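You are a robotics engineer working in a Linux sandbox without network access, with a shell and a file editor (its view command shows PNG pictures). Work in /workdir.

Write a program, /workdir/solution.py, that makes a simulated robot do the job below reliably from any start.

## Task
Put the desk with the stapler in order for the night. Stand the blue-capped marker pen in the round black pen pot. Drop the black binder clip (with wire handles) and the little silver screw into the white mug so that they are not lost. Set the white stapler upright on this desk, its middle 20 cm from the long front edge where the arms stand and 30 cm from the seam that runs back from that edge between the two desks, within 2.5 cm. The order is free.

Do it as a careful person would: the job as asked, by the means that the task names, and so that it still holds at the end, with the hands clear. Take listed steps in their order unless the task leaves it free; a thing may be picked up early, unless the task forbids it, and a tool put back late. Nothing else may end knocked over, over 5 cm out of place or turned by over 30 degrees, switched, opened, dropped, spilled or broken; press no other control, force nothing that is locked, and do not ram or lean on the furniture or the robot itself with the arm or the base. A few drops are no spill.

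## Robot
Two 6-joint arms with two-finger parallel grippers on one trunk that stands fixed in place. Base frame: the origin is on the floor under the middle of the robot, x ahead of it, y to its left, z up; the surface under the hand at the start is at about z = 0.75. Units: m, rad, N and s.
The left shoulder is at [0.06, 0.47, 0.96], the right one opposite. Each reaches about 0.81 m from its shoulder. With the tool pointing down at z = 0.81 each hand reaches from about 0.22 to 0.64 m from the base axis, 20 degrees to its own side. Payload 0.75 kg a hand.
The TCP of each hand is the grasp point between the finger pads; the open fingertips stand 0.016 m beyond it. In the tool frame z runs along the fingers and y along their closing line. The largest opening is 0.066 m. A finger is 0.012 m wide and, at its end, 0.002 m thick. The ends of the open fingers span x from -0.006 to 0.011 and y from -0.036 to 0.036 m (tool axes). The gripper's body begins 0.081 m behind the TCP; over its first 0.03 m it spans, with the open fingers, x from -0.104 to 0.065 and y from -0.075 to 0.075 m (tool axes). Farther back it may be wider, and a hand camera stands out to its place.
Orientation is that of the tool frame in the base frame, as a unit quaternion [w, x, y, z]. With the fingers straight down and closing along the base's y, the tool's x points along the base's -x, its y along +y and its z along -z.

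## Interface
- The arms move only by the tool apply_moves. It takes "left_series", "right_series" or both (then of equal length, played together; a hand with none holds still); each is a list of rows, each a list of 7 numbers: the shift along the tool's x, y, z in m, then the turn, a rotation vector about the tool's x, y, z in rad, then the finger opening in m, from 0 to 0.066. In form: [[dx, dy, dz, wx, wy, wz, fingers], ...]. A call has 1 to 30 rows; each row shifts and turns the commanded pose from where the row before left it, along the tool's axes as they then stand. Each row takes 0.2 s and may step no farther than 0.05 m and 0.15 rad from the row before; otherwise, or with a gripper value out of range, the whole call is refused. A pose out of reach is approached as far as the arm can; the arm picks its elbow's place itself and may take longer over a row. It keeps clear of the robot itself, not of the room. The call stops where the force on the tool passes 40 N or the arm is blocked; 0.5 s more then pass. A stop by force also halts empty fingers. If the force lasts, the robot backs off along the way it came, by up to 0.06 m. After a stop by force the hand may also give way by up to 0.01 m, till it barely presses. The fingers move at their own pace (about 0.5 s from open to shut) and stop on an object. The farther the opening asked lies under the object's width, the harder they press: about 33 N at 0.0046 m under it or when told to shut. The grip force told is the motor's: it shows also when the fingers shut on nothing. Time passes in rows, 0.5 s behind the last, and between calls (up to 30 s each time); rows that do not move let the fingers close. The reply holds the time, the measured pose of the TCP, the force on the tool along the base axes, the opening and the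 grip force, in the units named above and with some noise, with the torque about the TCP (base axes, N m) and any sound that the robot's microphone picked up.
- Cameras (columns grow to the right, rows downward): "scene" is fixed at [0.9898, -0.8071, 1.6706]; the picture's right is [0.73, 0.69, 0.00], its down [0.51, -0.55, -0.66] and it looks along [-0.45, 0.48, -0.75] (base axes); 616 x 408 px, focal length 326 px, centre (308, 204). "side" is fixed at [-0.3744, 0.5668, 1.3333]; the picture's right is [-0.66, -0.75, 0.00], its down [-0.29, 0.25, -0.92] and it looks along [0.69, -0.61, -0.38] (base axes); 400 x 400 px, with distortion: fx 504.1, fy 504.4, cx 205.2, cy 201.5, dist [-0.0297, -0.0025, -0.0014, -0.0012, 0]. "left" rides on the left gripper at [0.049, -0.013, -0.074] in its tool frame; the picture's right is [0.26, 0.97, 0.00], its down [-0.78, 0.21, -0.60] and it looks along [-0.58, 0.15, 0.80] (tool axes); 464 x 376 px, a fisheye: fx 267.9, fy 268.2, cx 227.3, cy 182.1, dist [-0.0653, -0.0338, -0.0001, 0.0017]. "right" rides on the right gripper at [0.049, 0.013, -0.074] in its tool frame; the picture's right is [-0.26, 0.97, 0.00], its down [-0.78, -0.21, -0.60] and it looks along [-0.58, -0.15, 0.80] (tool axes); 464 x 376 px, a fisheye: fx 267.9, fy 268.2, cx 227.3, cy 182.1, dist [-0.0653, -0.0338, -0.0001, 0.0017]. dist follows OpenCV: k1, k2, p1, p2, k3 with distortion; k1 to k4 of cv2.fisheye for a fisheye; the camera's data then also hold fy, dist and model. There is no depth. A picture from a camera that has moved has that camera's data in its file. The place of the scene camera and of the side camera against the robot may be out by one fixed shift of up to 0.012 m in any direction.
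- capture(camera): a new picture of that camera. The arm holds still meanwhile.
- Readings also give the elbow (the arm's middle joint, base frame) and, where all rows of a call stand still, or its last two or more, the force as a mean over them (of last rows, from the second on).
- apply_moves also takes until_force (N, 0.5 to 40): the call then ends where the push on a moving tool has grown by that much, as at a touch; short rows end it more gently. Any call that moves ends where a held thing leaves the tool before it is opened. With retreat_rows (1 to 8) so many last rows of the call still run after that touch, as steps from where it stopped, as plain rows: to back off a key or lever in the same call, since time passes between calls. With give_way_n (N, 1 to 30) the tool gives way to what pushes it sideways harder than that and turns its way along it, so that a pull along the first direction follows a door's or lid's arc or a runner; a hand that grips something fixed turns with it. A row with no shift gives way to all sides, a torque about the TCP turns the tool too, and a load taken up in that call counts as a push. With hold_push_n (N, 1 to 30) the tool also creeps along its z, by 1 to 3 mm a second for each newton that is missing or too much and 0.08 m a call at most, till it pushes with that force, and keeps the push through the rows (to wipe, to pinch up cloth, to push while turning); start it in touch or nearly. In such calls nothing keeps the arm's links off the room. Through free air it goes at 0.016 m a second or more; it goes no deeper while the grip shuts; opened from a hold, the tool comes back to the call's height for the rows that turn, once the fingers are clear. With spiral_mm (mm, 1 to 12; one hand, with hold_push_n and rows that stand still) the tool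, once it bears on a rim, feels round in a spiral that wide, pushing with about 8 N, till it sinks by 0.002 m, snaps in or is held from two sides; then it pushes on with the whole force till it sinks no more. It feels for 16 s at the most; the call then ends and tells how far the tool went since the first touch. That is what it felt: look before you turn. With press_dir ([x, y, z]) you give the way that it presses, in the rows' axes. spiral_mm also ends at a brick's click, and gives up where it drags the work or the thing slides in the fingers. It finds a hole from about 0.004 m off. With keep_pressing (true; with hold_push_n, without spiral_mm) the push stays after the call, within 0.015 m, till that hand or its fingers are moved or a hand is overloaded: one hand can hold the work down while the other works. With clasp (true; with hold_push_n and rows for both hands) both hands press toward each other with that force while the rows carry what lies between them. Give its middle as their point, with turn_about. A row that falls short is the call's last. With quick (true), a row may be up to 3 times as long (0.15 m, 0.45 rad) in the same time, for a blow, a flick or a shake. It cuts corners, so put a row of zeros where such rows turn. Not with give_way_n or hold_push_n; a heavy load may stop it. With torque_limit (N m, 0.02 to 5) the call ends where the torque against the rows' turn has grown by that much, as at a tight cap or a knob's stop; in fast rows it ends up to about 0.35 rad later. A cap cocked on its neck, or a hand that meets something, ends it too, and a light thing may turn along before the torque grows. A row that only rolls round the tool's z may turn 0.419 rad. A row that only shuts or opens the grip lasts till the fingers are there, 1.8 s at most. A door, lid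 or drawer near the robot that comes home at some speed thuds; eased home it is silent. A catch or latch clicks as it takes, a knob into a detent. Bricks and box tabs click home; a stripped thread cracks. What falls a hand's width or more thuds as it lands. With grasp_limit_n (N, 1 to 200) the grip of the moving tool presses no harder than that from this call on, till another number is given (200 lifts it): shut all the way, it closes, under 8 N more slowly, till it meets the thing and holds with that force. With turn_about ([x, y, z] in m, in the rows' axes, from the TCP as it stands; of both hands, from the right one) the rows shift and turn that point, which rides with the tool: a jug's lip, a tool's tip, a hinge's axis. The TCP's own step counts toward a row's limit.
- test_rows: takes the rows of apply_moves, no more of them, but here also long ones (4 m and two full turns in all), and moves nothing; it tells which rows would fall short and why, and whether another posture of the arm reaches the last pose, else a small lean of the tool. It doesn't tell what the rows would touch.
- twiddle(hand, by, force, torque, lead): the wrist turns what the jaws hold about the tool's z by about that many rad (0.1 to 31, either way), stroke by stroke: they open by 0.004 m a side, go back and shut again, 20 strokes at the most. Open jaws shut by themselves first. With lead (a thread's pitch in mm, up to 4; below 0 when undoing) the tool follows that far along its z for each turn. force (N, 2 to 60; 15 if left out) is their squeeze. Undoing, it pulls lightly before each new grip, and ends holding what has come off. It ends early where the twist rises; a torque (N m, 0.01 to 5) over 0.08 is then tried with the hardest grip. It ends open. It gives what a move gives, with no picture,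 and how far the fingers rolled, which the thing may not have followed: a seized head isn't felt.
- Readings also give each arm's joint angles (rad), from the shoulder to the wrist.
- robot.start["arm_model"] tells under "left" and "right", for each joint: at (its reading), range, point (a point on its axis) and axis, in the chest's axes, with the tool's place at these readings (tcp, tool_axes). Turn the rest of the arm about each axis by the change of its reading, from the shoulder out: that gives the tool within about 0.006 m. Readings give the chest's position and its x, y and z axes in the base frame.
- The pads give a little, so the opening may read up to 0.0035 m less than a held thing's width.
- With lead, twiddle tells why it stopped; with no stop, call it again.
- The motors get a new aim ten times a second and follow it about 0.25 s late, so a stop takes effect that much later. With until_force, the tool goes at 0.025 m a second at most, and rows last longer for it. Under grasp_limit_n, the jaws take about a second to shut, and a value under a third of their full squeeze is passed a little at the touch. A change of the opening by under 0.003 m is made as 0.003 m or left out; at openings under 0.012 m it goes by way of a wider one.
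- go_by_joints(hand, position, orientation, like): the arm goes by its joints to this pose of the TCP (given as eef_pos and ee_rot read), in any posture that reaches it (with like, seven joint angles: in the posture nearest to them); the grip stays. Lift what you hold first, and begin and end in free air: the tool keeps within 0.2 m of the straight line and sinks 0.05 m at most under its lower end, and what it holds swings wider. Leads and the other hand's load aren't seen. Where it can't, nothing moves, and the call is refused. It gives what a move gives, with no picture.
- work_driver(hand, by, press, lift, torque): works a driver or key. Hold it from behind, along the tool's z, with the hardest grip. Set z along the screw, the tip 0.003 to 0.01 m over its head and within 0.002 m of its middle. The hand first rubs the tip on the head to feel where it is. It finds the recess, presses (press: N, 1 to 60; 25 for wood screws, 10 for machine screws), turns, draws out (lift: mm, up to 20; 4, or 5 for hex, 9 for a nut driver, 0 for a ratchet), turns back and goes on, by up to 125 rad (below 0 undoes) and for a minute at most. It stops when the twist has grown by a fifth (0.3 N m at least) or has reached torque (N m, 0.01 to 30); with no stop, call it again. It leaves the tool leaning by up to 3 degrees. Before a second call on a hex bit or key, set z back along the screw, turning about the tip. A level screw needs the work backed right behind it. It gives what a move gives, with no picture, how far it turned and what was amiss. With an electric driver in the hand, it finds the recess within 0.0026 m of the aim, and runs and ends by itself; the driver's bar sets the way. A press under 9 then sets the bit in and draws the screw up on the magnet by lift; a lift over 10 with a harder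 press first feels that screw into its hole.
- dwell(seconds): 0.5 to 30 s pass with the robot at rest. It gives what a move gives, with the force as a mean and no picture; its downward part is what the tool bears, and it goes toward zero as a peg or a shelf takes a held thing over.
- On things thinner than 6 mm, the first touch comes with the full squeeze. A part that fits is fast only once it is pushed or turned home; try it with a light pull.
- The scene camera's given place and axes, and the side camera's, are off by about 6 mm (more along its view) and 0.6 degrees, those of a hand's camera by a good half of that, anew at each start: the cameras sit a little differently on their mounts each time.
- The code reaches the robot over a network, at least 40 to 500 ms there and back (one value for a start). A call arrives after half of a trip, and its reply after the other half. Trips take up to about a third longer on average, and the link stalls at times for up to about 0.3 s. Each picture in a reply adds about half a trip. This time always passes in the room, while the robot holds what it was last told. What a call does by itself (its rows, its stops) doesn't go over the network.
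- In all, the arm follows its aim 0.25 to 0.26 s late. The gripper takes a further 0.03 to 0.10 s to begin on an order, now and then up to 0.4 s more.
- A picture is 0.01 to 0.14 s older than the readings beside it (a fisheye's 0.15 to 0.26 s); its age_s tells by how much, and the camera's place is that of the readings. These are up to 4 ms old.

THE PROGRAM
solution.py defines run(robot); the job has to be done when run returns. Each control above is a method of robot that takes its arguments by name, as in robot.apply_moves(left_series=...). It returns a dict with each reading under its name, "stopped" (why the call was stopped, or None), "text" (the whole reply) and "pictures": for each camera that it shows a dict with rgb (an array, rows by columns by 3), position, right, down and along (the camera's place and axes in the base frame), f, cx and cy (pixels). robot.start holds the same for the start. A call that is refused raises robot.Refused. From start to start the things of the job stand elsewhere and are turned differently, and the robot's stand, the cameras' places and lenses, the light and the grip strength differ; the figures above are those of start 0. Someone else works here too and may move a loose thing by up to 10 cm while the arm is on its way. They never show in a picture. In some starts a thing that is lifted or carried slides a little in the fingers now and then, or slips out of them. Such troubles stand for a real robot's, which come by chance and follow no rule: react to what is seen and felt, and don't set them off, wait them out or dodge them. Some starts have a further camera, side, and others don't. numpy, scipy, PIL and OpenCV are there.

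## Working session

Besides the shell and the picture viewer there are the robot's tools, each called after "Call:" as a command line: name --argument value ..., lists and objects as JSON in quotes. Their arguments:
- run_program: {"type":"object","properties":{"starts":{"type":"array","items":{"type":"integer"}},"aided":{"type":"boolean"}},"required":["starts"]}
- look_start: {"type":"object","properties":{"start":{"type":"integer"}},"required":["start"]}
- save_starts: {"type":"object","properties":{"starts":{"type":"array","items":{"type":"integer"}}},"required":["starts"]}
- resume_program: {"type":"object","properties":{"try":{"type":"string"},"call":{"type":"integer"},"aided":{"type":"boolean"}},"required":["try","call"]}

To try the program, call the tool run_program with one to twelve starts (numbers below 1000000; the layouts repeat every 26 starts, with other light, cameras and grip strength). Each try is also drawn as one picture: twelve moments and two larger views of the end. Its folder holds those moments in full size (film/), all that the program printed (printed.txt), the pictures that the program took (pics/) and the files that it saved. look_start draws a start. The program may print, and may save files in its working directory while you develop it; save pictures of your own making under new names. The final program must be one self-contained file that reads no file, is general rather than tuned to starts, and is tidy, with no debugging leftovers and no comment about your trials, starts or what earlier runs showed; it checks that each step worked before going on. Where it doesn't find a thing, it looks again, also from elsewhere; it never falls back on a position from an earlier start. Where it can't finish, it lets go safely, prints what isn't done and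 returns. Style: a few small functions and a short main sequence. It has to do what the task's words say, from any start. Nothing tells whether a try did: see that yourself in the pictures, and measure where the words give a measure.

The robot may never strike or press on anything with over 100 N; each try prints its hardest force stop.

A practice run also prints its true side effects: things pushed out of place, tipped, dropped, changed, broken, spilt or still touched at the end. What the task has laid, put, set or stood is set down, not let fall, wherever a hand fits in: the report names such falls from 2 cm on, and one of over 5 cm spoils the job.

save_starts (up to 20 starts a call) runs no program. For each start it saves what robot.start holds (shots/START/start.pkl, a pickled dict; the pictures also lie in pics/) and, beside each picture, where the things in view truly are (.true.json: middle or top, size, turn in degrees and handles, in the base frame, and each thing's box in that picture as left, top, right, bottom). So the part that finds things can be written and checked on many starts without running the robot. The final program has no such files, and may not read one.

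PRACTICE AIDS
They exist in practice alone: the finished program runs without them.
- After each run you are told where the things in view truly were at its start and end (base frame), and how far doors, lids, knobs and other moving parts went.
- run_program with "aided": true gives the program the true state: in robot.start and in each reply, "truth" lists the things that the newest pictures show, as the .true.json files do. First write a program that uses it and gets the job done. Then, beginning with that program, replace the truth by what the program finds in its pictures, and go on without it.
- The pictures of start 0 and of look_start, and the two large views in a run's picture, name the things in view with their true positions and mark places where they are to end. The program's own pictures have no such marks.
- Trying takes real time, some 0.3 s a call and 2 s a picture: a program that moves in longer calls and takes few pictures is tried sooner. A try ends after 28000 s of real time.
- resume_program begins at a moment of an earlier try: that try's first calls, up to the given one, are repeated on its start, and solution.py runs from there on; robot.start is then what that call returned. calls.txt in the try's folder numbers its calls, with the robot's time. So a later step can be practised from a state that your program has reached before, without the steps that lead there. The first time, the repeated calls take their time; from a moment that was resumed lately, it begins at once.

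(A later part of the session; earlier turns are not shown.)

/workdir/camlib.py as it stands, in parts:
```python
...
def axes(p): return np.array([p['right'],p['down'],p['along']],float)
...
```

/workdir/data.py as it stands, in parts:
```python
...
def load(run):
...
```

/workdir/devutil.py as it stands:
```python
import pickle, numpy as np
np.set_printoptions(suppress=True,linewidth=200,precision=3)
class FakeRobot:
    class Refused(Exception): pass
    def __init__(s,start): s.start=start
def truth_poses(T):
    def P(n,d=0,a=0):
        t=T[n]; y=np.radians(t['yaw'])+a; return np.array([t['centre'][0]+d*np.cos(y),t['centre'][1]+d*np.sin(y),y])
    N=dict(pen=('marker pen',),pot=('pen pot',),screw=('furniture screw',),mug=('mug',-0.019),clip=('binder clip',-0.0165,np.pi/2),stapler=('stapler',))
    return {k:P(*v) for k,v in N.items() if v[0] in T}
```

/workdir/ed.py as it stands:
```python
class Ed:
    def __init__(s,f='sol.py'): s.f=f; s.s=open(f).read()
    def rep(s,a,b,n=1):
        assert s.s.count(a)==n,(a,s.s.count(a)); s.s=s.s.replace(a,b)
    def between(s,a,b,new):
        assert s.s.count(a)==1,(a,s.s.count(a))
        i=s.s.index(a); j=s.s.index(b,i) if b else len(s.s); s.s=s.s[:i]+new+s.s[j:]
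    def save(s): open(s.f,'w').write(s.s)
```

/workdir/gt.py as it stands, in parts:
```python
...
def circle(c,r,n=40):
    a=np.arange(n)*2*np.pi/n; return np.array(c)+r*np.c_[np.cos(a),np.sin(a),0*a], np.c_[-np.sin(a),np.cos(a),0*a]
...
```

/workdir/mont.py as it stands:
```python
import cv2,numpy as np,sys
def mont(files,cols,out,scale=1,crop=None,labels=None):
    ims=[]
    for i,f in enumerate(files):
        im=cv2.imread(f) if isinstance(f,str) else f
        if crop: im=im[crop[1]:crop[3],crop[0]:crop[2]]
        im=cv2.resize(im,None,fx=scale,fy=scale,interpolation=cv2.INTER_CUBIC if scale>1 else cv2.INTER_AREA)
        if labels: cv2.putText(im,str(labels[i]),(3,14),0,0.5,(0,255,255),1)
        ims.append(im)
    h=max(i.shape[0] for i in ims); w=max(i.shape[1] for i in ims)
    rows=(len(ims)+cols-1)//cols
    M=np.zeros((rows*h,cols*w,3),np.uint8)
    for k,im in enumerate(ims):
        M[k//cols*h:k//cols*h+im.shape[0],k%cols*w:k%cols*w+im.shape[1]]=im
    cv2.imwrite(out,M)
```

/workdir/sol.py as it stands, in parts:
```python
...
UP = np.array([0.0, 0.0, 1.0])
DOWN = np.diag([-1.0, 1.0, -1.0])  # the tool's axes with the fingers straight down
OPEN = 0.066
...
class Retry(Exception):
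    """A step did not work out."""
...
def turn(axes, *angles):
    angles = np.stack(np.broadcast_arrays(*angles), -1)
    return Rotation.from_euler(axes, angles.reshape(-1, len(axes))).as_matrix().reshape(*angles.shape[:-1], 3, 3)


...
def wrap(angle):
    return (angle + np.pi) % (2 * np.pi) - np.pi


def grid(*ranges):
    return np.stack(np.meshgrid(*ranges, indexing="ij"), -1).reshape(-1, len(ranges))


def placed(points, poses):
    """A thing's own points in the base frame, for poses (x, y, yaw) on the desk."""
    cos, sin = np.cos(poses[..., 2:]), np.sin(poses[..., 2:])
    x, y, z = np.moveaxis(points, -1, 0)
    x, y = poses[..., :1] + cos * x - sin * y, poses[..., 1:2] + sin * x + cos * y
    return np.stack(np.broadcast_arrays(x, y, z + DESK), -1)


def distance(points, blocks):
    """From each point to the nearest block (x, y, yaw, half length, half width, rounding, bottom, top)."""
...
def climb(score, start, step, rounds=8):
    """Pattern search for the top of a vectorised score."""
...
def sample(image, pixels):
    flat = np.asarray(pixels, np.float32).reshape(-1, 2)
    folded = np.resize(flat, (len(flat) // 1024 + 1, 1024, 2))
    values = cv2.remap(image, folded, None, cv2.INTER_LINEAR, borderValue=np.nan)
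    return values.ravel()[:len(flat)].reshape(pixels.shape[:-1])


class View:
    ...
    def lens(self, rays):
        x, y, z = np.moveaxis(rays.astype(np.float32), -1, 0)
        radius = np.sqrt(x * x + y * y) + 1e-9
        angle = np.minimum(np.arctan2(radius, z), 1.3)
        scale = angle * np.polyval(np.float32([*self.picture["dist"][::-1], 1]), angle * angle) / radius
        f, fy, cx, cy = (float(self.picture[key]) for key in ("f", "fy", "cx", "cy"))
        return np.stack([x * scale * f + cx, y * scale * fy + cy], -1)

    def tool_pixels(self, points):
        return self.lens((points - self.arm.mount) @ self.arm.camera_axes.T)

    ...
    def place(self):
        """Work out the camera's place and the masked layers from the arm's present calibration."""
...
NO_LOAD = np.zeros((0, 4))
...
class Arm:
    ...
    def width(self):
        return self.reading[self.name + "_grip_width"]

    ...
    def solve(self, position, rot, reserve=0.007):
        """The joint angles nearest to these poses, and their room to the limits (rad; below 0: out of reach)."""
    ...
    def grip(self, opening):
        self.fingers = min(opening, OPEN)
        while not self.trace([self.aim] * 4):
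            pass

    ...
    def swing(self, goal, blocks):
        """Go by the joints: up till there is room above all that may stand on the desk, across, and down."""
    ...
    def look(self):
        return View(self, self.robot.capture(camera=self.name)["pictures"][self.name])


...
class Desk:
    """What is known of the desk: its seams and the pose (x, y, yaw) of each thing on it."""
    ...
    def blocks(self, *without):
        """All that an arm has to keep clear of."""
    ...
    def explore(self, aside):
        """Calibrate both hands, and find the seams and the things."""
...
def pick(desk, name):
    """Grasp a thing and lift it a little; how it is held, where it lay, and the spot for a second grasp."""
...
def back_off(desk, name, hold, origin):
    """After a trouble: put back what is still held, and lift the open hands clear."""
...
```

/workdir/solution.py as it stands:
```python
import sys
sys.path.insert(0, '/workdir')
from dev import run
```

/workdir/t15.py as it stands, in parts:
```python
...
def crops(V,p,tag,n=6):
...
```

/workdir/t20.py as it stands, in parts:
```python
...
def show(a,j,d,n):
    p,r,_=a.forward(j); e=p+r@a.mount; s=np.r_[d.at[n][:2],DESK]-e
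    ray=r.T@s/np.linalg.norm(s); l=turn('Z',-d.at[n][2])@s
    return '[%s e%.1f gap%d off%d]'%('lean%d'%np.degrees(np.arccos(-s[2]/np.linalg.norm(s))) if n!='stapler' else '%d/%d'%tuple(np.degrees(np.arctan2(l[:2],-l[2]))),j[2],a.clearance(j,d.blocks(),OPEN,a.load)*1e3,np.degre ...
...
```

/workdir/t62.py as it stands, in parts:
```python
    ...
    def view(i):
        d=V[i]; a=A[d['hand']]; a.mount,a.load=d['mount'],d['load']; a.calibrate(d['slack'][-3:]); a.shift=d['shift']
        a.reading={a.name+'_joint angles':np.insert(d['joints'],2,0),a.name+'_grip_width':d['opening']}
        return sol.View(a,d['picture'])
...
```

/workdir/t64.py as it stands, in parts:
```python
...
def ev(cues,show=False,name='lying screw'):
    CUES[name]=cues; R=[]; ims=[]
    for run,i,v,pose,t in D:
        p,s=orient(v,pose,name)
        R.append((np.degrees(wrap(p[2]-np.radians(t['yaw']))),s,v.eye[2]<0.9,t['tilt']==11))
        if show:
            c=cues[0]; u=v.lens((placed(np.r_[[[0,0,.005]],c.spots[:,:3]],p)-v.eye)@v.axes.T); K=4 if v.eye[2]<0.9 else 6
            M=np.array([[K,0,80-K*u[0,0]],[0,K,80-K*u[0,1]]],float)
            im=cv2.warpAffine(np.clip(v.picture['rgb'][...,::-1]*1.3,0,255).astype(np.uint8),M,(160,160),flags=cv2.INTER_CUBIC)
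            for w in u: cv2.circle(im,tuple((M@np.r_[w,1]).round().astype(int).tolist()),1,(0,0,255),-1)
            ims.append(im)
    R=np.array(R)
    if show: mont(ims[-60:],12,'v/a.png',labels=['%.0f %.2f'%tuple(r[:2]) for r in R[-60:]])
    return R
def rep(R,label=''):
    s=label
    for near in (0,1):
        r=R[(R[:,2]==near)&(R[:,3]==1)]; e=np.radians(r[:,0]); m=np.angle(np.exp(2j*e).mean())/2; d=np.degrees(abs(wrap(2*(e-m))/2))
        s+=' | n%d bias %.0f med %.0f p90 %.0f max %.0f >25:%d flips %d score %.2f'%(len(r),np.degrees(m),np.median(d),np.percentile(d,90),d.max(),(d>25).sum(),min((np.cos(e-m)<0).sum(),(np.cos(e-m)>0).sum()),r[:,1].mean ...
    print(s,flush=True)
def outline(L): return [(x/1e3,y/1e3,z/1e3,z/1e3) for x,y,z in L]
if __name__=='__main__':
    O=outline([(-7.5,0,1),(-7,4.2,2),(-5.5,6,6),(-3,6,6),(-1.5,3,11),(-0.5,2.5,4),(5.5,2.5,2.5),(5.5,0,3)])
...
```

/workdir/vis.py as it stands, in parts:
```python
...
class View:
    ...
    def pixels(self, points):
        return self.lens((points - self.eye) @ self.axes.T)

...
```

View /workdir/v/a.png

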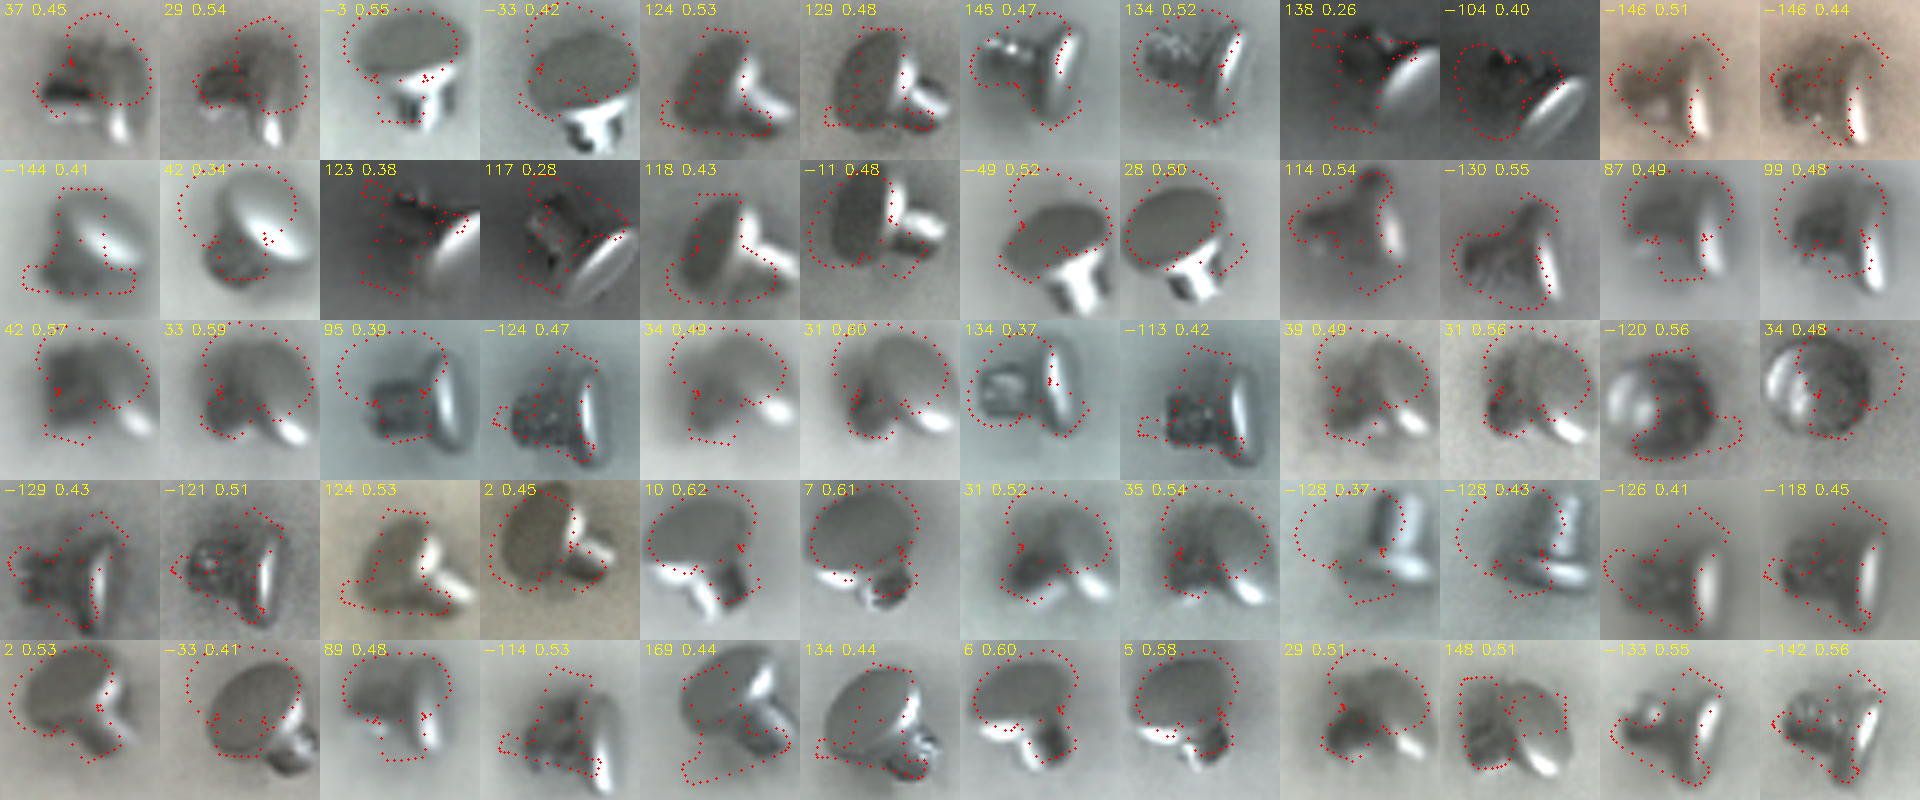

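```bash
cd /workdir && cat > t65.py <<'E'
from t64 import *
P0=dict(tilt=0.35,a1=-5.5,r1=5.5,a2=-3.3,r2=6,a3=-0.5,a4=5.5,rs=2.5,eps=0.03,up=1.6,k=1.0)
def model(P):
    def arc(a,r,t): return np.c_[[a]*len(t),r*np.sin(t),r*np.cos(t)]
    lines=[arc(P['a1'],P['r1'],np.linspace(-np.pi,np.pi,25)),arc(P['a2'],P['r2'],np.linspace(-P['up'],P['up'],11)),
           np.linspace([P['a3'],P['rs'],0],[P['a4'],P['rs'],0],6),np.linspace([P['a3'],-P['rs'],0],[P['a4'],-P['rs'],0],6),arc(P['a4'],P['rs'],np.linspace(-1.3,1.3,5))]
    seg=np.concatenate([np.stack([l[:-1],l[1:]]) for l in lines],1)/1e3
    return seg@turn('Y',P['tilt']).T+[0,0,0.0045]
def scorer(v,P):
    if not hasattr(v,'g'): v.g=np.gradient(v.grey)[::-1]
    seg=model(P)
    def score(poses):
        a,b=(v.lens((placed(e,poses)-v.eye)@v.axes.T) for e in seg)
        gx,gy=(sample(g,(a+b)/2) for g in v.g); t=b-a; L=np.hypot(t[...,0],t[...,1])+1e-6
        al=(gx*t[...,0]+gy*t[...,1])/L; ac=(gx*t[...,1]-gy*t[...,0])/L
        return ((abs(ac)-P['k']*abs(al))/(np.hypot(gx,gy)+P['eps'])).mean(1)
    return score
G=grid(*[np.arange(-5,6)*0.0006]*2,np.arange(24)*np.pi/12); G0=grid(*[np.arange(-7,8)*0.0005]*2,[0])
def at_truth(P): return np.mean([scorer(v,P)(np.r_[pose[:2],np.radians(t['yaw'])]+G0).max() for run,i,v,pose,t in D if t['tilt']==11])
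def ev2(P,show=False):
    R=[];ims=[]
    for run,i,v,pose,t in D:
        sc=scorer(v,P); ps=pose*[1,1,0]+G; p,s=climb(sc,ps[sc(ps).argmax()],[0.0003,0.0003,0.1],4)
        R.append((np.degrees(wrap(p[2]-np.radians(t['yaw']))),s,v.eye[2]<0.9,t['tilt']==11,*(p-pose)[:2]*1e3))
        if show:
            u=v.lens((placed(np.r_[[[0,0,.005]],model(P).mean(0)],p)-v.eye)@v.axes.T); K=4 if v.eye[2]<0.9 else 6
            M=np.array([[K,0,80-K*u[0,0]],[0,K,80-K*u[0,1]]],float)
            im=cv2.warpAffine(np.clip(v.picture['rgb'][...,::-1]*1.3,0,255).astype(np.uint8),M,(160,160),flags=cv2.INTER_CUBIC)
            for w in u: cv2.circle(im,tuple((M@np.r_[w,1]).round().astype(int).tolist()),1,(0,0,255),-1)
            ims.append(im)
    R=np.array(R)
    if show: mont(ims[-48:],12,'v/a.png',labels=['%.0f %.2f'%tuple(r[:2]) for r in R[-48:]])
    return R
if __name__=='__main__':
    P=dict(P0); rep(ev2(P),'init'); best=at_truth(P)
    for rnd in range(3):
        for k,st in (('tilt',0.05),('a1',0.4),('r1',0.25),('a2',0.4),('r2',0.25),('a4',0.4),('rs',0.2)):
            for sg in (1,-1):
                while True:
                    Q=dict(P); Q[k]+=sg*st*0.7**rnd; s=at_truth(Q)
                    if s>best and Q['a2']-Q['a1']>1.2: P,best=Q,s
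                    else: break
        print({k:round(v,2) for k,v in P.items()},best)
    rep(ev2(P,True),'fit'); pickle.dump(P,open('screwP.pkl','wb'))
    for k,vals in (('eps',(0.01,0.06,0.15)),('k',(0.5,1.5)),('a3',(-2,1)),('up',(1.1,2.0))):
        for x in vals: rep(ev2({**P,k:x}),f'{k} {x}')
E
python3 t65.py
```

```text
init | n49 bias -2 med 4 p90 66 max 87 >25:9 flips 10 score 0.38 | n49 bias -1 med 3 p90 68 max 90 >25:12 flips 11 score 0.38
{'tilt': 0.25, 'a1': -5.5, 'r1': 5.25, 'a2': -3.3, 'r2': 5.75, 'a3': -0.5, 'a4': 5.5, 'rs': 2.7, 'eps': 0.03, 'up': 1.6, 'k': 1.0} 0.3566199
{'tilt': 0.28, 'a1': -5.78, 'r1': 5.08, 'a2': -3.3, 'r2': 5.58, 'a3': -0.5, 'a4': 5.22, 'rs': 2.7, 'eps': 0.03, 'up': 1.6, 'k': 1.0} 0.35984036
{'tilt': 0.28, 'a1': -5.78, 'r1': 5.08, 'a2': -3.3, 'r2': 5.58, 'a3': -0.5, 'a4': 5.22, 'rs': 2.7, 'eps': 0.03, 'up': 1.6, 'k': 1.0} 0.35984036
fit | n49 bias 2 med 3 p90 44 max 78 >25:6 flips 7 score 0.39 | n49 bias -4 med 4 p90 56 max 79 >25:8 flips 8 score 0.38
eps 0.01 | n49 bias 4 med 4 p90 59 max 83 >25:10 flips 12 score 0.47 | n49 bias -1 med 3 p90 52 max 80 >25:7 flips 7 score 0.46
eps 0.06 | n49 bias 0 med 3 p90 12 max 79 >25:4 flips 4 score 0.31 | n49 bias -4 med 4 p90 54 max 77 >25:6 flips 6 score 0.30
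eps 0.15 | n49 bias -0 med 4 p90 12 max 79 >25:4 flips 4 score 0.21 | n49 bias -3 med 5 p90 53 max 78 >25:6 flips 6 score 0.20
k 0.5 | n49 bias 0 med 3 p90 10 max 78 >25:3 flips 3 score 0.51 | n49 bias -5 med 6 p90 53 max 76 >25:8 flips 8 score 0.49
k 1.5 | n49 bias 4 med 5 p90 59 max 83 >25:10 flips 9 score 0.27 | n49 bias -2 med 3 p90 53 max 81 >25:7 flips 7 score 0.27
a3 -2 | n49 bias 3 med 4 p90 61 max 82 >25:10 flips 11 score 0.36 | n49 bias -6 med 6 p90 54 max 76 >25:9 flips 9 score 0.36
a3 1 | n49 bias 2 med 3 p90 20 max 80 >25:5 flips 6 score 0.40 | n49 bias -2 med 4 p90 53 max 82 >25:7 flips 7 score 0.39
up 1.1 | n49 bias 1 med 4 p90 49 max 76 >25:8 flips 8 score 0.40 | n49 bias -1 med 4 p90 51 max 89 >25:6 flips 6 score 0.39
up 2.0 | n49 bias -1 med 4 p90 22 max 76 >25:5 flips 6 score 0.38 | n49 bias -3 med 4 p90 56 max 81 >25:8 flips 8 score 0.36
```

View /workdir/v/a.png

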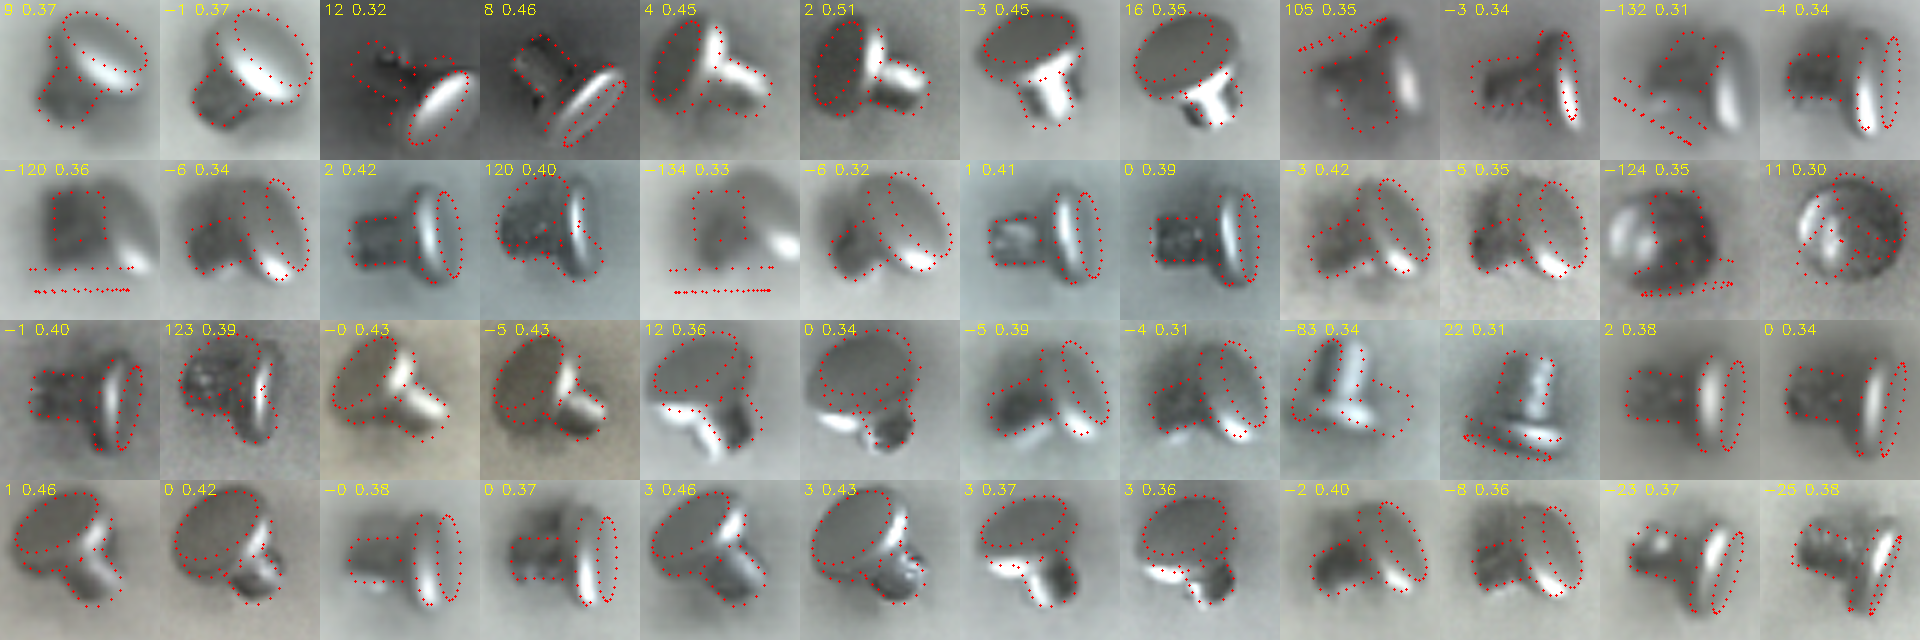

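```bash
cd /workdir && cat > t66.py <<'E'
from t65 import *
P=pickle.load(open('screwP.pkl','rb')); P.update(eps=0.06,k=0.7,hp=0,w=1,a3=0)
DD=[d for d in D if d[4]['tilt']==11]
GG=grid(np.arange(24)*np.pi/12,*[np.arange(-5,6)*0.0006]*2)[:,[1,2,0]]
def profiles(P):
    out=[]
    for run,i,v,pose,t in DD:
        g=v.grey-(P['w']*cv2.GaussianBlur(v.grey,(0,0),P['hp']) if P['hp'] else 0); v.g=np.gradient(g)[::-1]
        out.append(scorer(v,P)(np.r_[pose[:2],np.radians(t['yaw']+4)]+GG).reshape(24,-1).max(1))
    return np.array(out)
def rep2(P,label=None):
    S=profiles(P); good=np.isin(np.arange(24),[23,0,1,11,12,13]); bad=np.isin(np.arange(24)%12,range(3,10))
    m=(S[:,good].max(1)-S[:,bad].max(1))/S.max(1); T=S[::2]+S[1::2]; m2=(T[:,good].max(1)-T[:,bad].max(1))/T.max(1)
    q=-np.exp(-m/0.1).mean()
    if label: print(label,'wrong far %d near %d pair %d'%((m[::2]<0).sum(),(m[1::2]<0).sum(),(m2<0).sum()),'margin med %.2f p10 %.2f min %.2f pairmin %.2f q %.3f'%(np.median(m),np.percentile(m,10),m.min(),m2.min(),q),flush=True)
    return q
if __name__=='__main__':
    rep2(P,'base')
    for hp in (1,2,3):
        for eps in (0.01,0.03,0.08): rep2({**P,'hp':hp,'eps':eps},f'hp {hp} eps {eps}')
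E
time python3 t66.py
```

```text
base wrong far 3 near 8 pair 2 margin med 0.16 p10 -0.01 min -0.27 pairmin -0.10 q -0.576
hp 1 eps 0.01 wrong far 1 near 6 pair 1 margin med 0.25 p10 0.05 min -0.30 pairmin -0.01 q -0.456
hp 1 eps 0.03 wrong far 2 near 5 pair 2 margin med 0.27 p10 0.09 min -0.33 pairmin -0.02 q -0.541
hp 1 eps 0.08 wrong far 2 near 3 pair 3 margin med 0.29 p10 0.08 min -0.28 pairmin -0.06 q -0.444
hp 2 eps 0.01 wrong far 1 near 4 pair 0 margin med 0.23 p10 0.09 min -0.21 pairmin 0.00 q -0.340
hp 2 eps 0.03 wrong far 2 near 4 pair 2 margin med 0.25 p10 0.10 min -0.19 pairmin -0.01 q -0.331
hp 2 eps 0.08 wrong far 2 near 3 pair 2 margin med 0.26 p10 0.11 min -0.21 pairmin -0.03 q -0.342
hp 3 eps 0.01 wrong far 2 near 4 pair 1 margin med 0.20 p10 0.08 min -0.15 pairmin -0.01 q -0.285
hp 3 eps 0.03 wrong far 2 near 3 pair 2 margin med 0.23 p10 0.09 min -0.21 pairmin -0.02 q -0.307
hp 3 eps 0.08 wrong far 3 near 3 pair 3 margin med 0.25 p10 0.11 min -0.27 pairmin -0.05 q -0.377
real	0m27.920s
user	0m24.109s
sys	0m5.394s
```

```bash
cd /workdir && cat > t67.py <<'E'
from t66 import *
P.update(hp=2.5,eps=0.02); best=rep2(P,'start')
for rnd in range(3):
    for k,st in (('tilt',0.06),('a1',0.5),('r1',0.3),('a2',0.5),('r2',0.3),('a3',1),('a4',0.5),('rs',0.2),('up',0.3),('k',0.2),('hp',0.7),('eps',0.007)):
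        for sg in (1,-1):
            moved=False
            while True:
                Q=dict(P); Q[k]+=sg*st*0.75**rnd
                if Q['eps']<0.004 or Q['hp']<0.8: break
                s=rep2(Q)
                if s>best+0.002: P,best,moved=Q,s,True
                else: break
            if moved: break
    print({k:round(v,3) for k,v in P.items()}); rep2(P,'round')
pickle.dump(P,open('screwP2.pkl','wb')); R=ev2(P,True); rep(R,'fit'); print('shift from ring',np.percentile(np.hypot(R[:,4],R[:,5]),[50,90,100]))
E
time python3 t67.py
```

```text
start wrong far 1 near 4 pair 1 margin med 0.23 p10 0.09 min -0.22 pairmin -0.00 q -0.332
{'tilt': 0.345, 'a1': -5.28, 'r1': 5.375, 'a2': -3.3, 'r2': 5.875, 'a3': 1.0, 'a4': 5.22, 'rs': 2.7, 'eps': 0.02, 'up': 1.0, 'k': 1.3, 'hp': 1.8, 'w': 1}
round wrong far 0 near 0 pair 0 margin med 0.50 p10 0.25 min 0.02 pairmin 0.14 q -0.037
{'tilt': 0.345, 'a1': -5.28, 'r1': 5.375, 'a2': -3.3, 'r2': 5.875, 'a3': 1.0, 'a4': 5.595, 'rs': 2.7, 'eps': 0.02, 'up': 1.0, 'k': 1.6, 'hp': 1.8, 'w': 1}
round wrong far 0 near 0 pair 0 margin med 0.65 p10 0.36 min 0.08 pairmin 0.24 q -0.013
{'tilt': 0.345, 'a1': -5.28, 'r1': 5.375, 'a2': -3.019, 'r2': 5.875, 'a3': 1.0, 'a4': 5.595, 'rs': 2.7, 'eps': 0.02, 'up': 1.0, 'k': 1.712, 'hp': 1.406, 'w': 1}
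round wrong far 0 near 0 pair 0 margin med 0.74 p10 0.46 min 0.25 pairmin 0.38 q -0.004
fit | n49 bias 4 med 3 p90 9 max 16 >25:0 flips 0 score 0.26 | n49 bias 2 med 5 p90 9 max 68 >25:2 flips 2 score 0.22
shift from ring [2.863 3.762 4.68 ]
real	3m36.081s
user	3m6.982s
sys	0m41.452s
```

View /workdir/v/a.png

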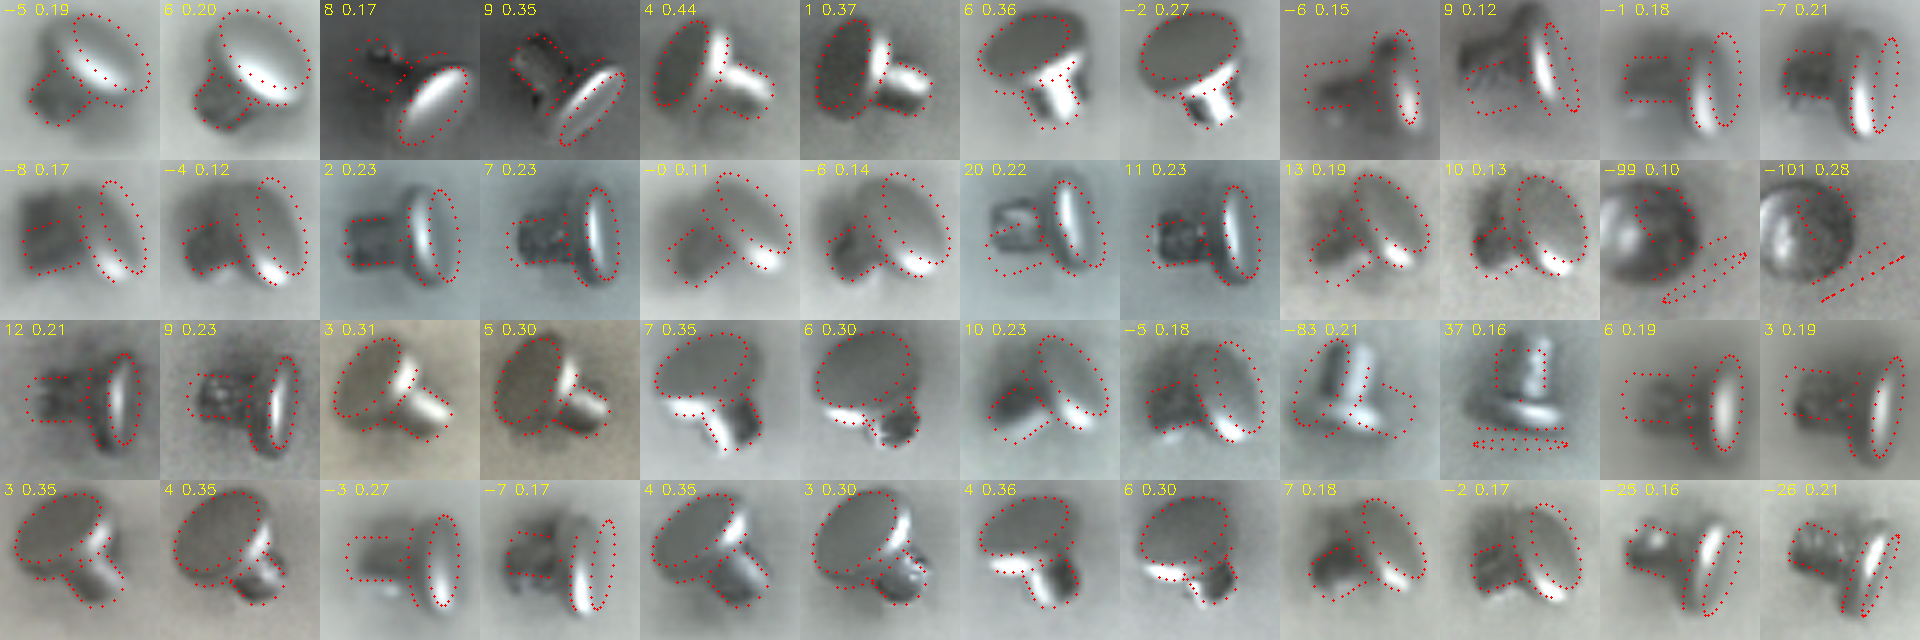

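```bash
cd /workdir && cat > e16.py <<'E'
from ed import Ed
e=Ed()
e.rep('''    def read(self, layer, points):
        """The layer's values where points of the base frame show; NaN where they are hidden."""
        return sample(self.layers[layer], self.lens((points - self.eye) @ self.axes.T))
''','''    def pixels(self, points):
        return self.lens((points - self.eye) @ self.axes.T)

    def read(self, layer, points):
        """The layer's values where points of the base frame show; NaN where they are hidden."""
        return sample(self.layers[layer], self.pixels(points))
''')
e.rep('''CAP = [(0.019''','''def arc(y, radius, span, count):
    """Points round the y axis, on both sides of the top."""
    angles = np.linspace(-span, span, count)
    return np.c_[radius * np.sin(angles), [y] * count, radius * np.cos(angles)]


CAP = [(0.019''')
e.rep('''CUES = {
''','''SCREW_EDGES = [arc(-0.0053, 0.0054, np.pi, 25), arc(-0.003, 0.0059, 1, 11), arc(0.0056, 0.0027, 1.3, 5),
               *[np.linspace([x, 0.001, 0], [x, 0.0056, 0], 6) for x in (-0.0027, 0.0027)]]
CUES = {
''')
e.rep('''

# ---------------------------------------------------------------- the arms
''','''

def fit_screw(view, place, yaws):
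    """How the screw lies near this place: where the picture's sharp edges run along its head and its shank."""
    poses = grid(*(middle + np.linspace(-0.0035, 0.0035, 15) for middle in place[:2]), yaws)
    pieces = np.hstack([(edge[:-1], edge[1:]) for edge in SCREW_EDGES]) @ turn("X", 0.345) + 0.0045 * UP
    first, last = (view.pixels(placed(ends, poses)) for ends in pieces)
    sharp = view.grey - cv2.GaussianBlur(view.grey, (0, 0), 1.5)
    down, right = (sample(slope, (first + last) / 2) for slope in np.gradient(sharp))
    slopes = (right + 1j * down) * np.exp(-1j * np.angle((last - first) @ [1, 1j]))
    return poses[((abs(slopes.imag) - 1.6 * abs(slopes.real)) / (abs(slopes) + 0.02)).mean(1).argmax()]


# ---------------------------------------------------------------- the arms
''')
e.rep('''dict.fromkeys(range(0, 91, 15), 0), (0, 10), "mug"),''','''{0: 0, 15: 0.5, 30: 2, 60: 3, 90: 1.5}, (0, 10), "mug"),''')
e.rep('''        raise Retry(f"the {name} is not where it was")
''','''        raise Retry(f"the {name} is not where it was")
    if name == "screw":
        yaws = known[2] + np.linspace(-0.1, 0.1, 3) if known[2] else np.arange(48) * np.pi / 24
        desk.at[name] = fit_screw(view, desk.at[name], yaws)
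''')
e.rep('''    """Refine a thing's pose from a close picture. Of the stapler, white on white, only the long edges show."""
''','''    """Refine a thing's pose from a close picture.

    Of the stapler, white on white, only the long edges show. The screw's yaw is 0 till it is seen from this close."""
''')
e.rep('''            return hold, grasp, spot
    raise Retry(f"the {name} is never''','''            return hold, grasp, spot
        desk.tried.pop()
    raise Retry(f"the {name} is never''')
e.save()
E
python3 e16.py && awk 'length>120' sol.py; cat > t68.py <<'E'
from t64 import *
import time; t0=time.time(); R=[]
for run,i,v,pose,t in D:
    p=fit_screw(v,pose,np.arange(48)*np.pi/24); d=(p-pose)[:2]@turn('Z',p[2])[:2,:2]*1e3
    R.append((np.degrees(wrap(p[2]+np.pi/2-np.radians(t['yaw']))),0,v.eye[2]<0.9,t['tilt']==11,*d))
R=np.array(R); rep(R); print(R[:,4:].mean(0),R[:,4:].std(0),(time.time()-t0)/len(D))
E
python3 t68.py
cat > drop.py <<'E'
"""Practice experiment: repeated picks of the screw at many yaws."""
import numpy as np, sol, cv2, pickle
from sol import *
def crop(v,u,K=4):
    M=np.array([[K,0,90-K*u[0,0]],[0,K,90-K*u[0,1]]],float)
    im=cv2.warpAffine(np.clip(v.picture['rgb'][...,::-1]*1.3,0,255).astype(np.uint8),M,(180,180),flags=cv2.INTER_CUBIC)
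    for w in u: cv2.circle(im,tuple((M@np.r_[w,1]).round().astype(int).tolist()),1+(len(u)<5),(0,0,255),-1)
    return im
IM=[]; ORIG=sol.fit_screw
def spy(v,place,yaws):
    p=ORIG(v,place,yaws); IM.append(crop(v,v.pixels(placed(np.r_[[[0,0,0]],np.vstack(SCREW_EDGES)]@turn('X',.345)+.0045*UP,p)),5)); return p
sol.fit_screw=spy
def where(robot):
    for cam in ('left','scene'):
        for t in robot.capture(camera=cam).get('truth') or []:
            if t['name']=='furniture screw': return np.array(t['centre']),t['tilt']
    return None,None
def run(robot):
    desk=Desk(robot); desk.explore(0); arm=desk.arms[0]; out=[]; ims=[]; rng=np.random.default_rng()
    spots=grid(np.arange(0.3,0.55,0.02),np.arange(0.05,0.35,0.02),[0.])
    room=distance(placed(np.zeros((1,3)),spots)[:,0],desk.blocks('screw')); spots=spots[room>0.6*room.max()]
    for n in range(12):
        spot=spots[rng.integers(len(spots))]; IM.clear()
        try:
            hold,origin,_=pick(desk,'screw'); arm=hold.arm
            p,rot=arm.pose(); w=arm.width(); v=arm.look()
            ims+=[IM[0],IM[-1],crop(v,v.tool_pixels(np.array([[x,0,0.011] for x in (0.005,0,0.01)])))]
            arm.swing(arm.solve(np.r_[spot[:2],0.79],turn('Z',rng.uniform(-2.5,1.5))@DOWN)[0],desk.blocks())
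            out.append('%.1f>%.1f'%(w*1e3,arm.width()*1e3))
            arm.load=NO_LOAD; arm.grip(0.03); arm.grip(OPEN)
        except Retry as e:
            out.append(str(e)[:70]); back_off(desk,'screw',None,None)
        arm.swing(arm.solve(np.r_[spot[:2]-[0.05,0],0.95],DOWN)[0],desk.blocks()); c,tilt=where(robot)
        if c is None or c[2]<0.7: break
        desk.at['screw']=np.r_[c[:2],0]
    print(out); pickle.dump(ims,open('crops.pkl','wb'))
E
printf "import sys\nsys.path.insert(0, '/workdir')\nfrom drop import run\n" > solution.py
```

```text
 | n49 bias 3 med 4 p90 10 max 13 >25:0 flips 0 score 0.00 | n49 bias 3 med 3 p90 11 max 28 >25:1 flips 1 score 0.00
[-0.497  1.23 ] [1.779 1.944] 0.09290229586454538
```

Call:
run_program --starts '[118,143,160]' --aided true

```text
start 118: the program ran to its end; ended at 911 s after 616 calls; force stops 0; side effects: none; picture: runs/027_start118/film.png
truly, at the start (base frame, m): marker pen middle [0.288, -0.04, 0.759], turned 149.0 degrees; pen pot middle [0.637, -0.041, 0.799], turned 166.0 degrees; furniture screw middle [0.337, 0.093, 0.756], turned -28.0 degrees; mug middle [0.547, 0.254, 0.797], turned -7.0 degrees; binder clip middle [0.59, 0.154, 0.758], turned -125.0 degrees; stapler middle [0.666, 0.103, 0.763], turned -81.0 degrees; front right desk top [0.49, -0.2, 0.75], turned -90.0 degrees; stapler arm middle [0.666, 0.102, 0.792], turned to 0.0 degrees (shut 0.0, open 7.0); staple magazine middle [0.665, 0.105, 0.771], turned to -0.0 degrees (shut 0.0, open 6.0)
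truly, at the end (base frame, m): marker pen middle [0.288, -0.04, 0.759], turned 149.0 degrees; pen pot middle [0.637, -0.041, 0.799], turned 166.0 degrees; furniture screw middle [0.289, 0.221, 0.754], turned -162.0 degrees; mug middle [0.547, 0.254, 0.797], turned -7.0 degrees; binder clip middle [0.59, 0.154, 0.758], turned -125.0 degrees; stapler middle [0.666, 0.103, 0.763], turned -81.0 degrees; front right desk top [0.49, -0.2, 0.75], turned -90.0 degrees; stapler arm middle [0.666, 0.102, 0.792], turned to 0.0 degrees (shut 0.0, open 7.0); staple magazine middle [0.665, 0.105, 0.771], turned to -0.0 degrees (shut 0.0, open 6.0)
truly, parts that move: stapler arm turns from 0 (shut) to 7 (open) degrees: 0 at the start, 0 to 0 on the way, 0 at the end; staple magazine turns from 0 (shut) to 6 (open) degrees: -0 at the start, -0 to -0 on the way, -0 at the end; ball head camera plate turns from 0 (shut) to 120 (open) degrees: -0 at the start, -0 to -0 on the way, -0 at the end; ball head thumb screw turns from 0 (shut) to 180 (open) degrees: 0 at the start, 0 to 0 on the way, 0 at the end; clamp jaw slides from 0 (shut) to 32 (open) mm: -0 at the start, -0 to -0 on the way, -0 at the end; phone stand cradle turns from 0 (shut) to 50 (open) degrees: 0 at the start, 0 to 0 on the way, 0 at the end
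['9.7>9.7', '10.9>9.7', '10.9>10.9', '9.7>9.7', '10.9>10.9', '10.9>10.9', '9.7>9.7', '10.9>10.9', '11.3>9.7', '9.7>9.7', '9.7>9.7', '8.2>8.2']

start 143: the program ran to its end; ended at 692 s after 603 calls; force stops 0; side effects: none; picture: runs/027_start143/film.png
truly, at the start (base frame, m): marker pen middle [0.274, -0.118, 0.759], turned -137.0 degrees; pen pot middle [0.443, -0.15, 0.799], turned 102.0 degrees; furniture screw middle [0.386, 0.254, 0.756], turned 153.0 degrees; mug middle [0.638, 0.274, 0.797], turned -33.0 degrees; binder clip middle [0.487, -0.058, 0.758], turned 92.0 degrees; stapler middle [0.675, 0.124, 0.763], turned -81.0 degrees; front right desk top [0.49, -0.2, 0.75], turned -90.0 degrees; stapler arm middle [0.675, 0.123, 0.792], turned to 0.0 degrees (shut 0.0, open 7.0); staple magazine middle [0.674, 0.126, 0.771], turned to -0.0 degrees (shut 0.0, open 6.0)
truly, at the end (base frame, m): marker pen middle [0.274, -0.118, 0.759], turned -137.0 degrees; pen pot middle [0.443, -0.15, 0.799], turned 102.0 degrees; furniture screw middle [0.313, 0.077, 0.754], turned 113.0 degrees; mug middle [0.638, 0.274, 0.797], turned -33.0 degrees; binder clip middle [0.487, -0.058, 0.758], turned 92.0 degrees; stapler middle [0.675, 0.124, 0.763], turned -81.0 degrees; front right desk top [0.49, -0.2, 0.75], turned -90.0 degrees; stapler arm middle [0.675, 0.123, 0.792], turned to 0.0 degrees (shut 0.0, open 7.0); staple magazine middle [0.674, 0.126, 0.771], turned to -0.0 degrees (shut 0.0, open 6.0)
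truly, parts that move: stapler arm turns from 0 (shut) to 7 (open) degrees: 0 at the start, 0 to 0 on the way, 0 at the end; staple magazine turns from 0 (shut) to 6 (open) degrees: -0 at the start, -0 to -0 on the way, -0 at the end; ball head thumb screw turns from 0 (shut) to 180 (open) degrees: 0 at the start, 0 to 0 on the way, 0 at the end; ball head camera plate turns from 0 (shut) to 120 (open) degrees: -0 at the start, -0 to -0 on the way, -0 at the end; clamp jaw slides from 0 (shut) to 32 (open) mm: -0 at the start, -0 to -0 on the way, -0 at the end; phone stand cradle turns from 0 (shut) to 50 (open) degrees: 0 at the start, 0 to 0 on the way, 0 at the end
['10.5>10.5', '11.2>11.0', '11.0>11.0', '10.0>10.0', '11.2>11.2', '11.5>10.0', '11.0>11.0', '10.0>10.0', '10.0>10.0', '11.5>11.5', '10.0>10.0', '10.0>10.0']

start 160: the program ran to its end; ended at 671 s after 621 calls; force stops 0; side effects: none; picture: runs/027_start160/film.png
truly, at the start (base frame, m): marker pen middle [0.271, 0.101, 0.759], turned -8.0 degrees; pen pot middle [0.595, -0.024, 0.799], turned -159.0 degrees; furniture screw middle [0.251, 0.397, 0.756], turned -142.0 degrees; mug middle [0.498, 0.441, 0.797], turned -31.0 degrees; binder clip middle [0.458, 0.016, 0.758], turned 149.0 degrees; stapler middle [0.623, 0.17, 0.763], turned -81.0 degrees; front right desk top [0.44, -0.1, 0.75], turned -90.0 degrees; stapler arm middle [0.623, 0.169, 0.792], turned to 0.0 degrees (shut 0.0, open 7.0)
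truly, at the end (base frame, m): marker pen middle [0.271, 0.101, 0.759], turned -8.0 degrees; pen pot middle [0.595, -0.024, 0.799], turned -159.0 degrees; furniture screw middle [0.396, 0.274, 0.756], turned 76.0 degrees; mug middle [0.498, 0.441, 0.797], turned -31.0 degrees; binder clip middle [0.458, 0.016, 0.758], turned 149.0 degrees; stapler middle [0.623, 0.17, 0.763], turned -81.0 degrees; front right desk top [0.44, -0.1, 0.75], turned -90.0 degrees; stapler arm middle [0.623, 0.169, 0.792], turned to 0.0 degrees (shut 0.0, open 7.0); staple magazine middle [0.622, 0.172, 0.771], turned to -0.0 degrees (shut 0.0, open 6.0); camera ball head middle [0.694, 0.211, 0.767], turned -90.0 degrees; ball head thumb screw middle [0.696, 0.239, 0.768], turned to 0.0 degrees (shut 0.0, open 180.0); ball head camera plate middle [0.717, 0.192, 0.767], turned to -0.0 degrees (shut 0.0, open 120.0); phone stand cradle middle [0.708, 0.112, 0.787], turned to 0.0 degrees (shut 0.0, open 50.0); phone stand middle [0.704, 0.109, 0.76], turned -81.0 degrees
truly, parts that move: stapler arm turns from 0 (shut) to 7 (open) degrees: 0 at the start, 0 to 0 on the way, 0 at the end; staple magazine turns from 0 (shut) to 6 (open) degrees: -0 at the start, -0 to -0 on the way, -0 at the end; ball head thumb screw turns from 0 (shut) to 180 (open) degrees: 0 at the start, 0 to 0 on the way, 0 at the end; phone stand cradle turns from 0 (shut) to 50 (open) degrees: 0 at the start, 0 to 0 on the way, 0 at the end; ball head camera plate turns from 0 (shut) to 120 (open) degrees: -0 at the start, -0 to -0 on the way, -0 at the end; clamp jaw slides from 0 (shut) to 32 (open) mm: -0 at the start, -0 to -0 on the way, -0 at the end
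['10.1>10.0', '11.2>11.2', '4.6>4.6', '11.1>11.1', '10.1>10.1', '11.1>11.1', '11.1>11.1', '11.2>11.1', '10.1>10.1', '11.1>11.1', '11.2>11.2', '11.2>11.2']
```

```bash
cd /workdir && python3 - <<'E'
import pickle,cv2
from mont import mont
ims=[cv2.resize(i,(140,140),interpolation=cv2.INTER_AREA) for s in (118,143,160) for i in pickle.load(open(f'runs/027_start{s}/crops.pkl','rb'))]
mont(ims,12,'v/a.png',labels=[i//3 if i%3==0 else '' for i in range(len(ims))])
E
```

```text
(no output)
```

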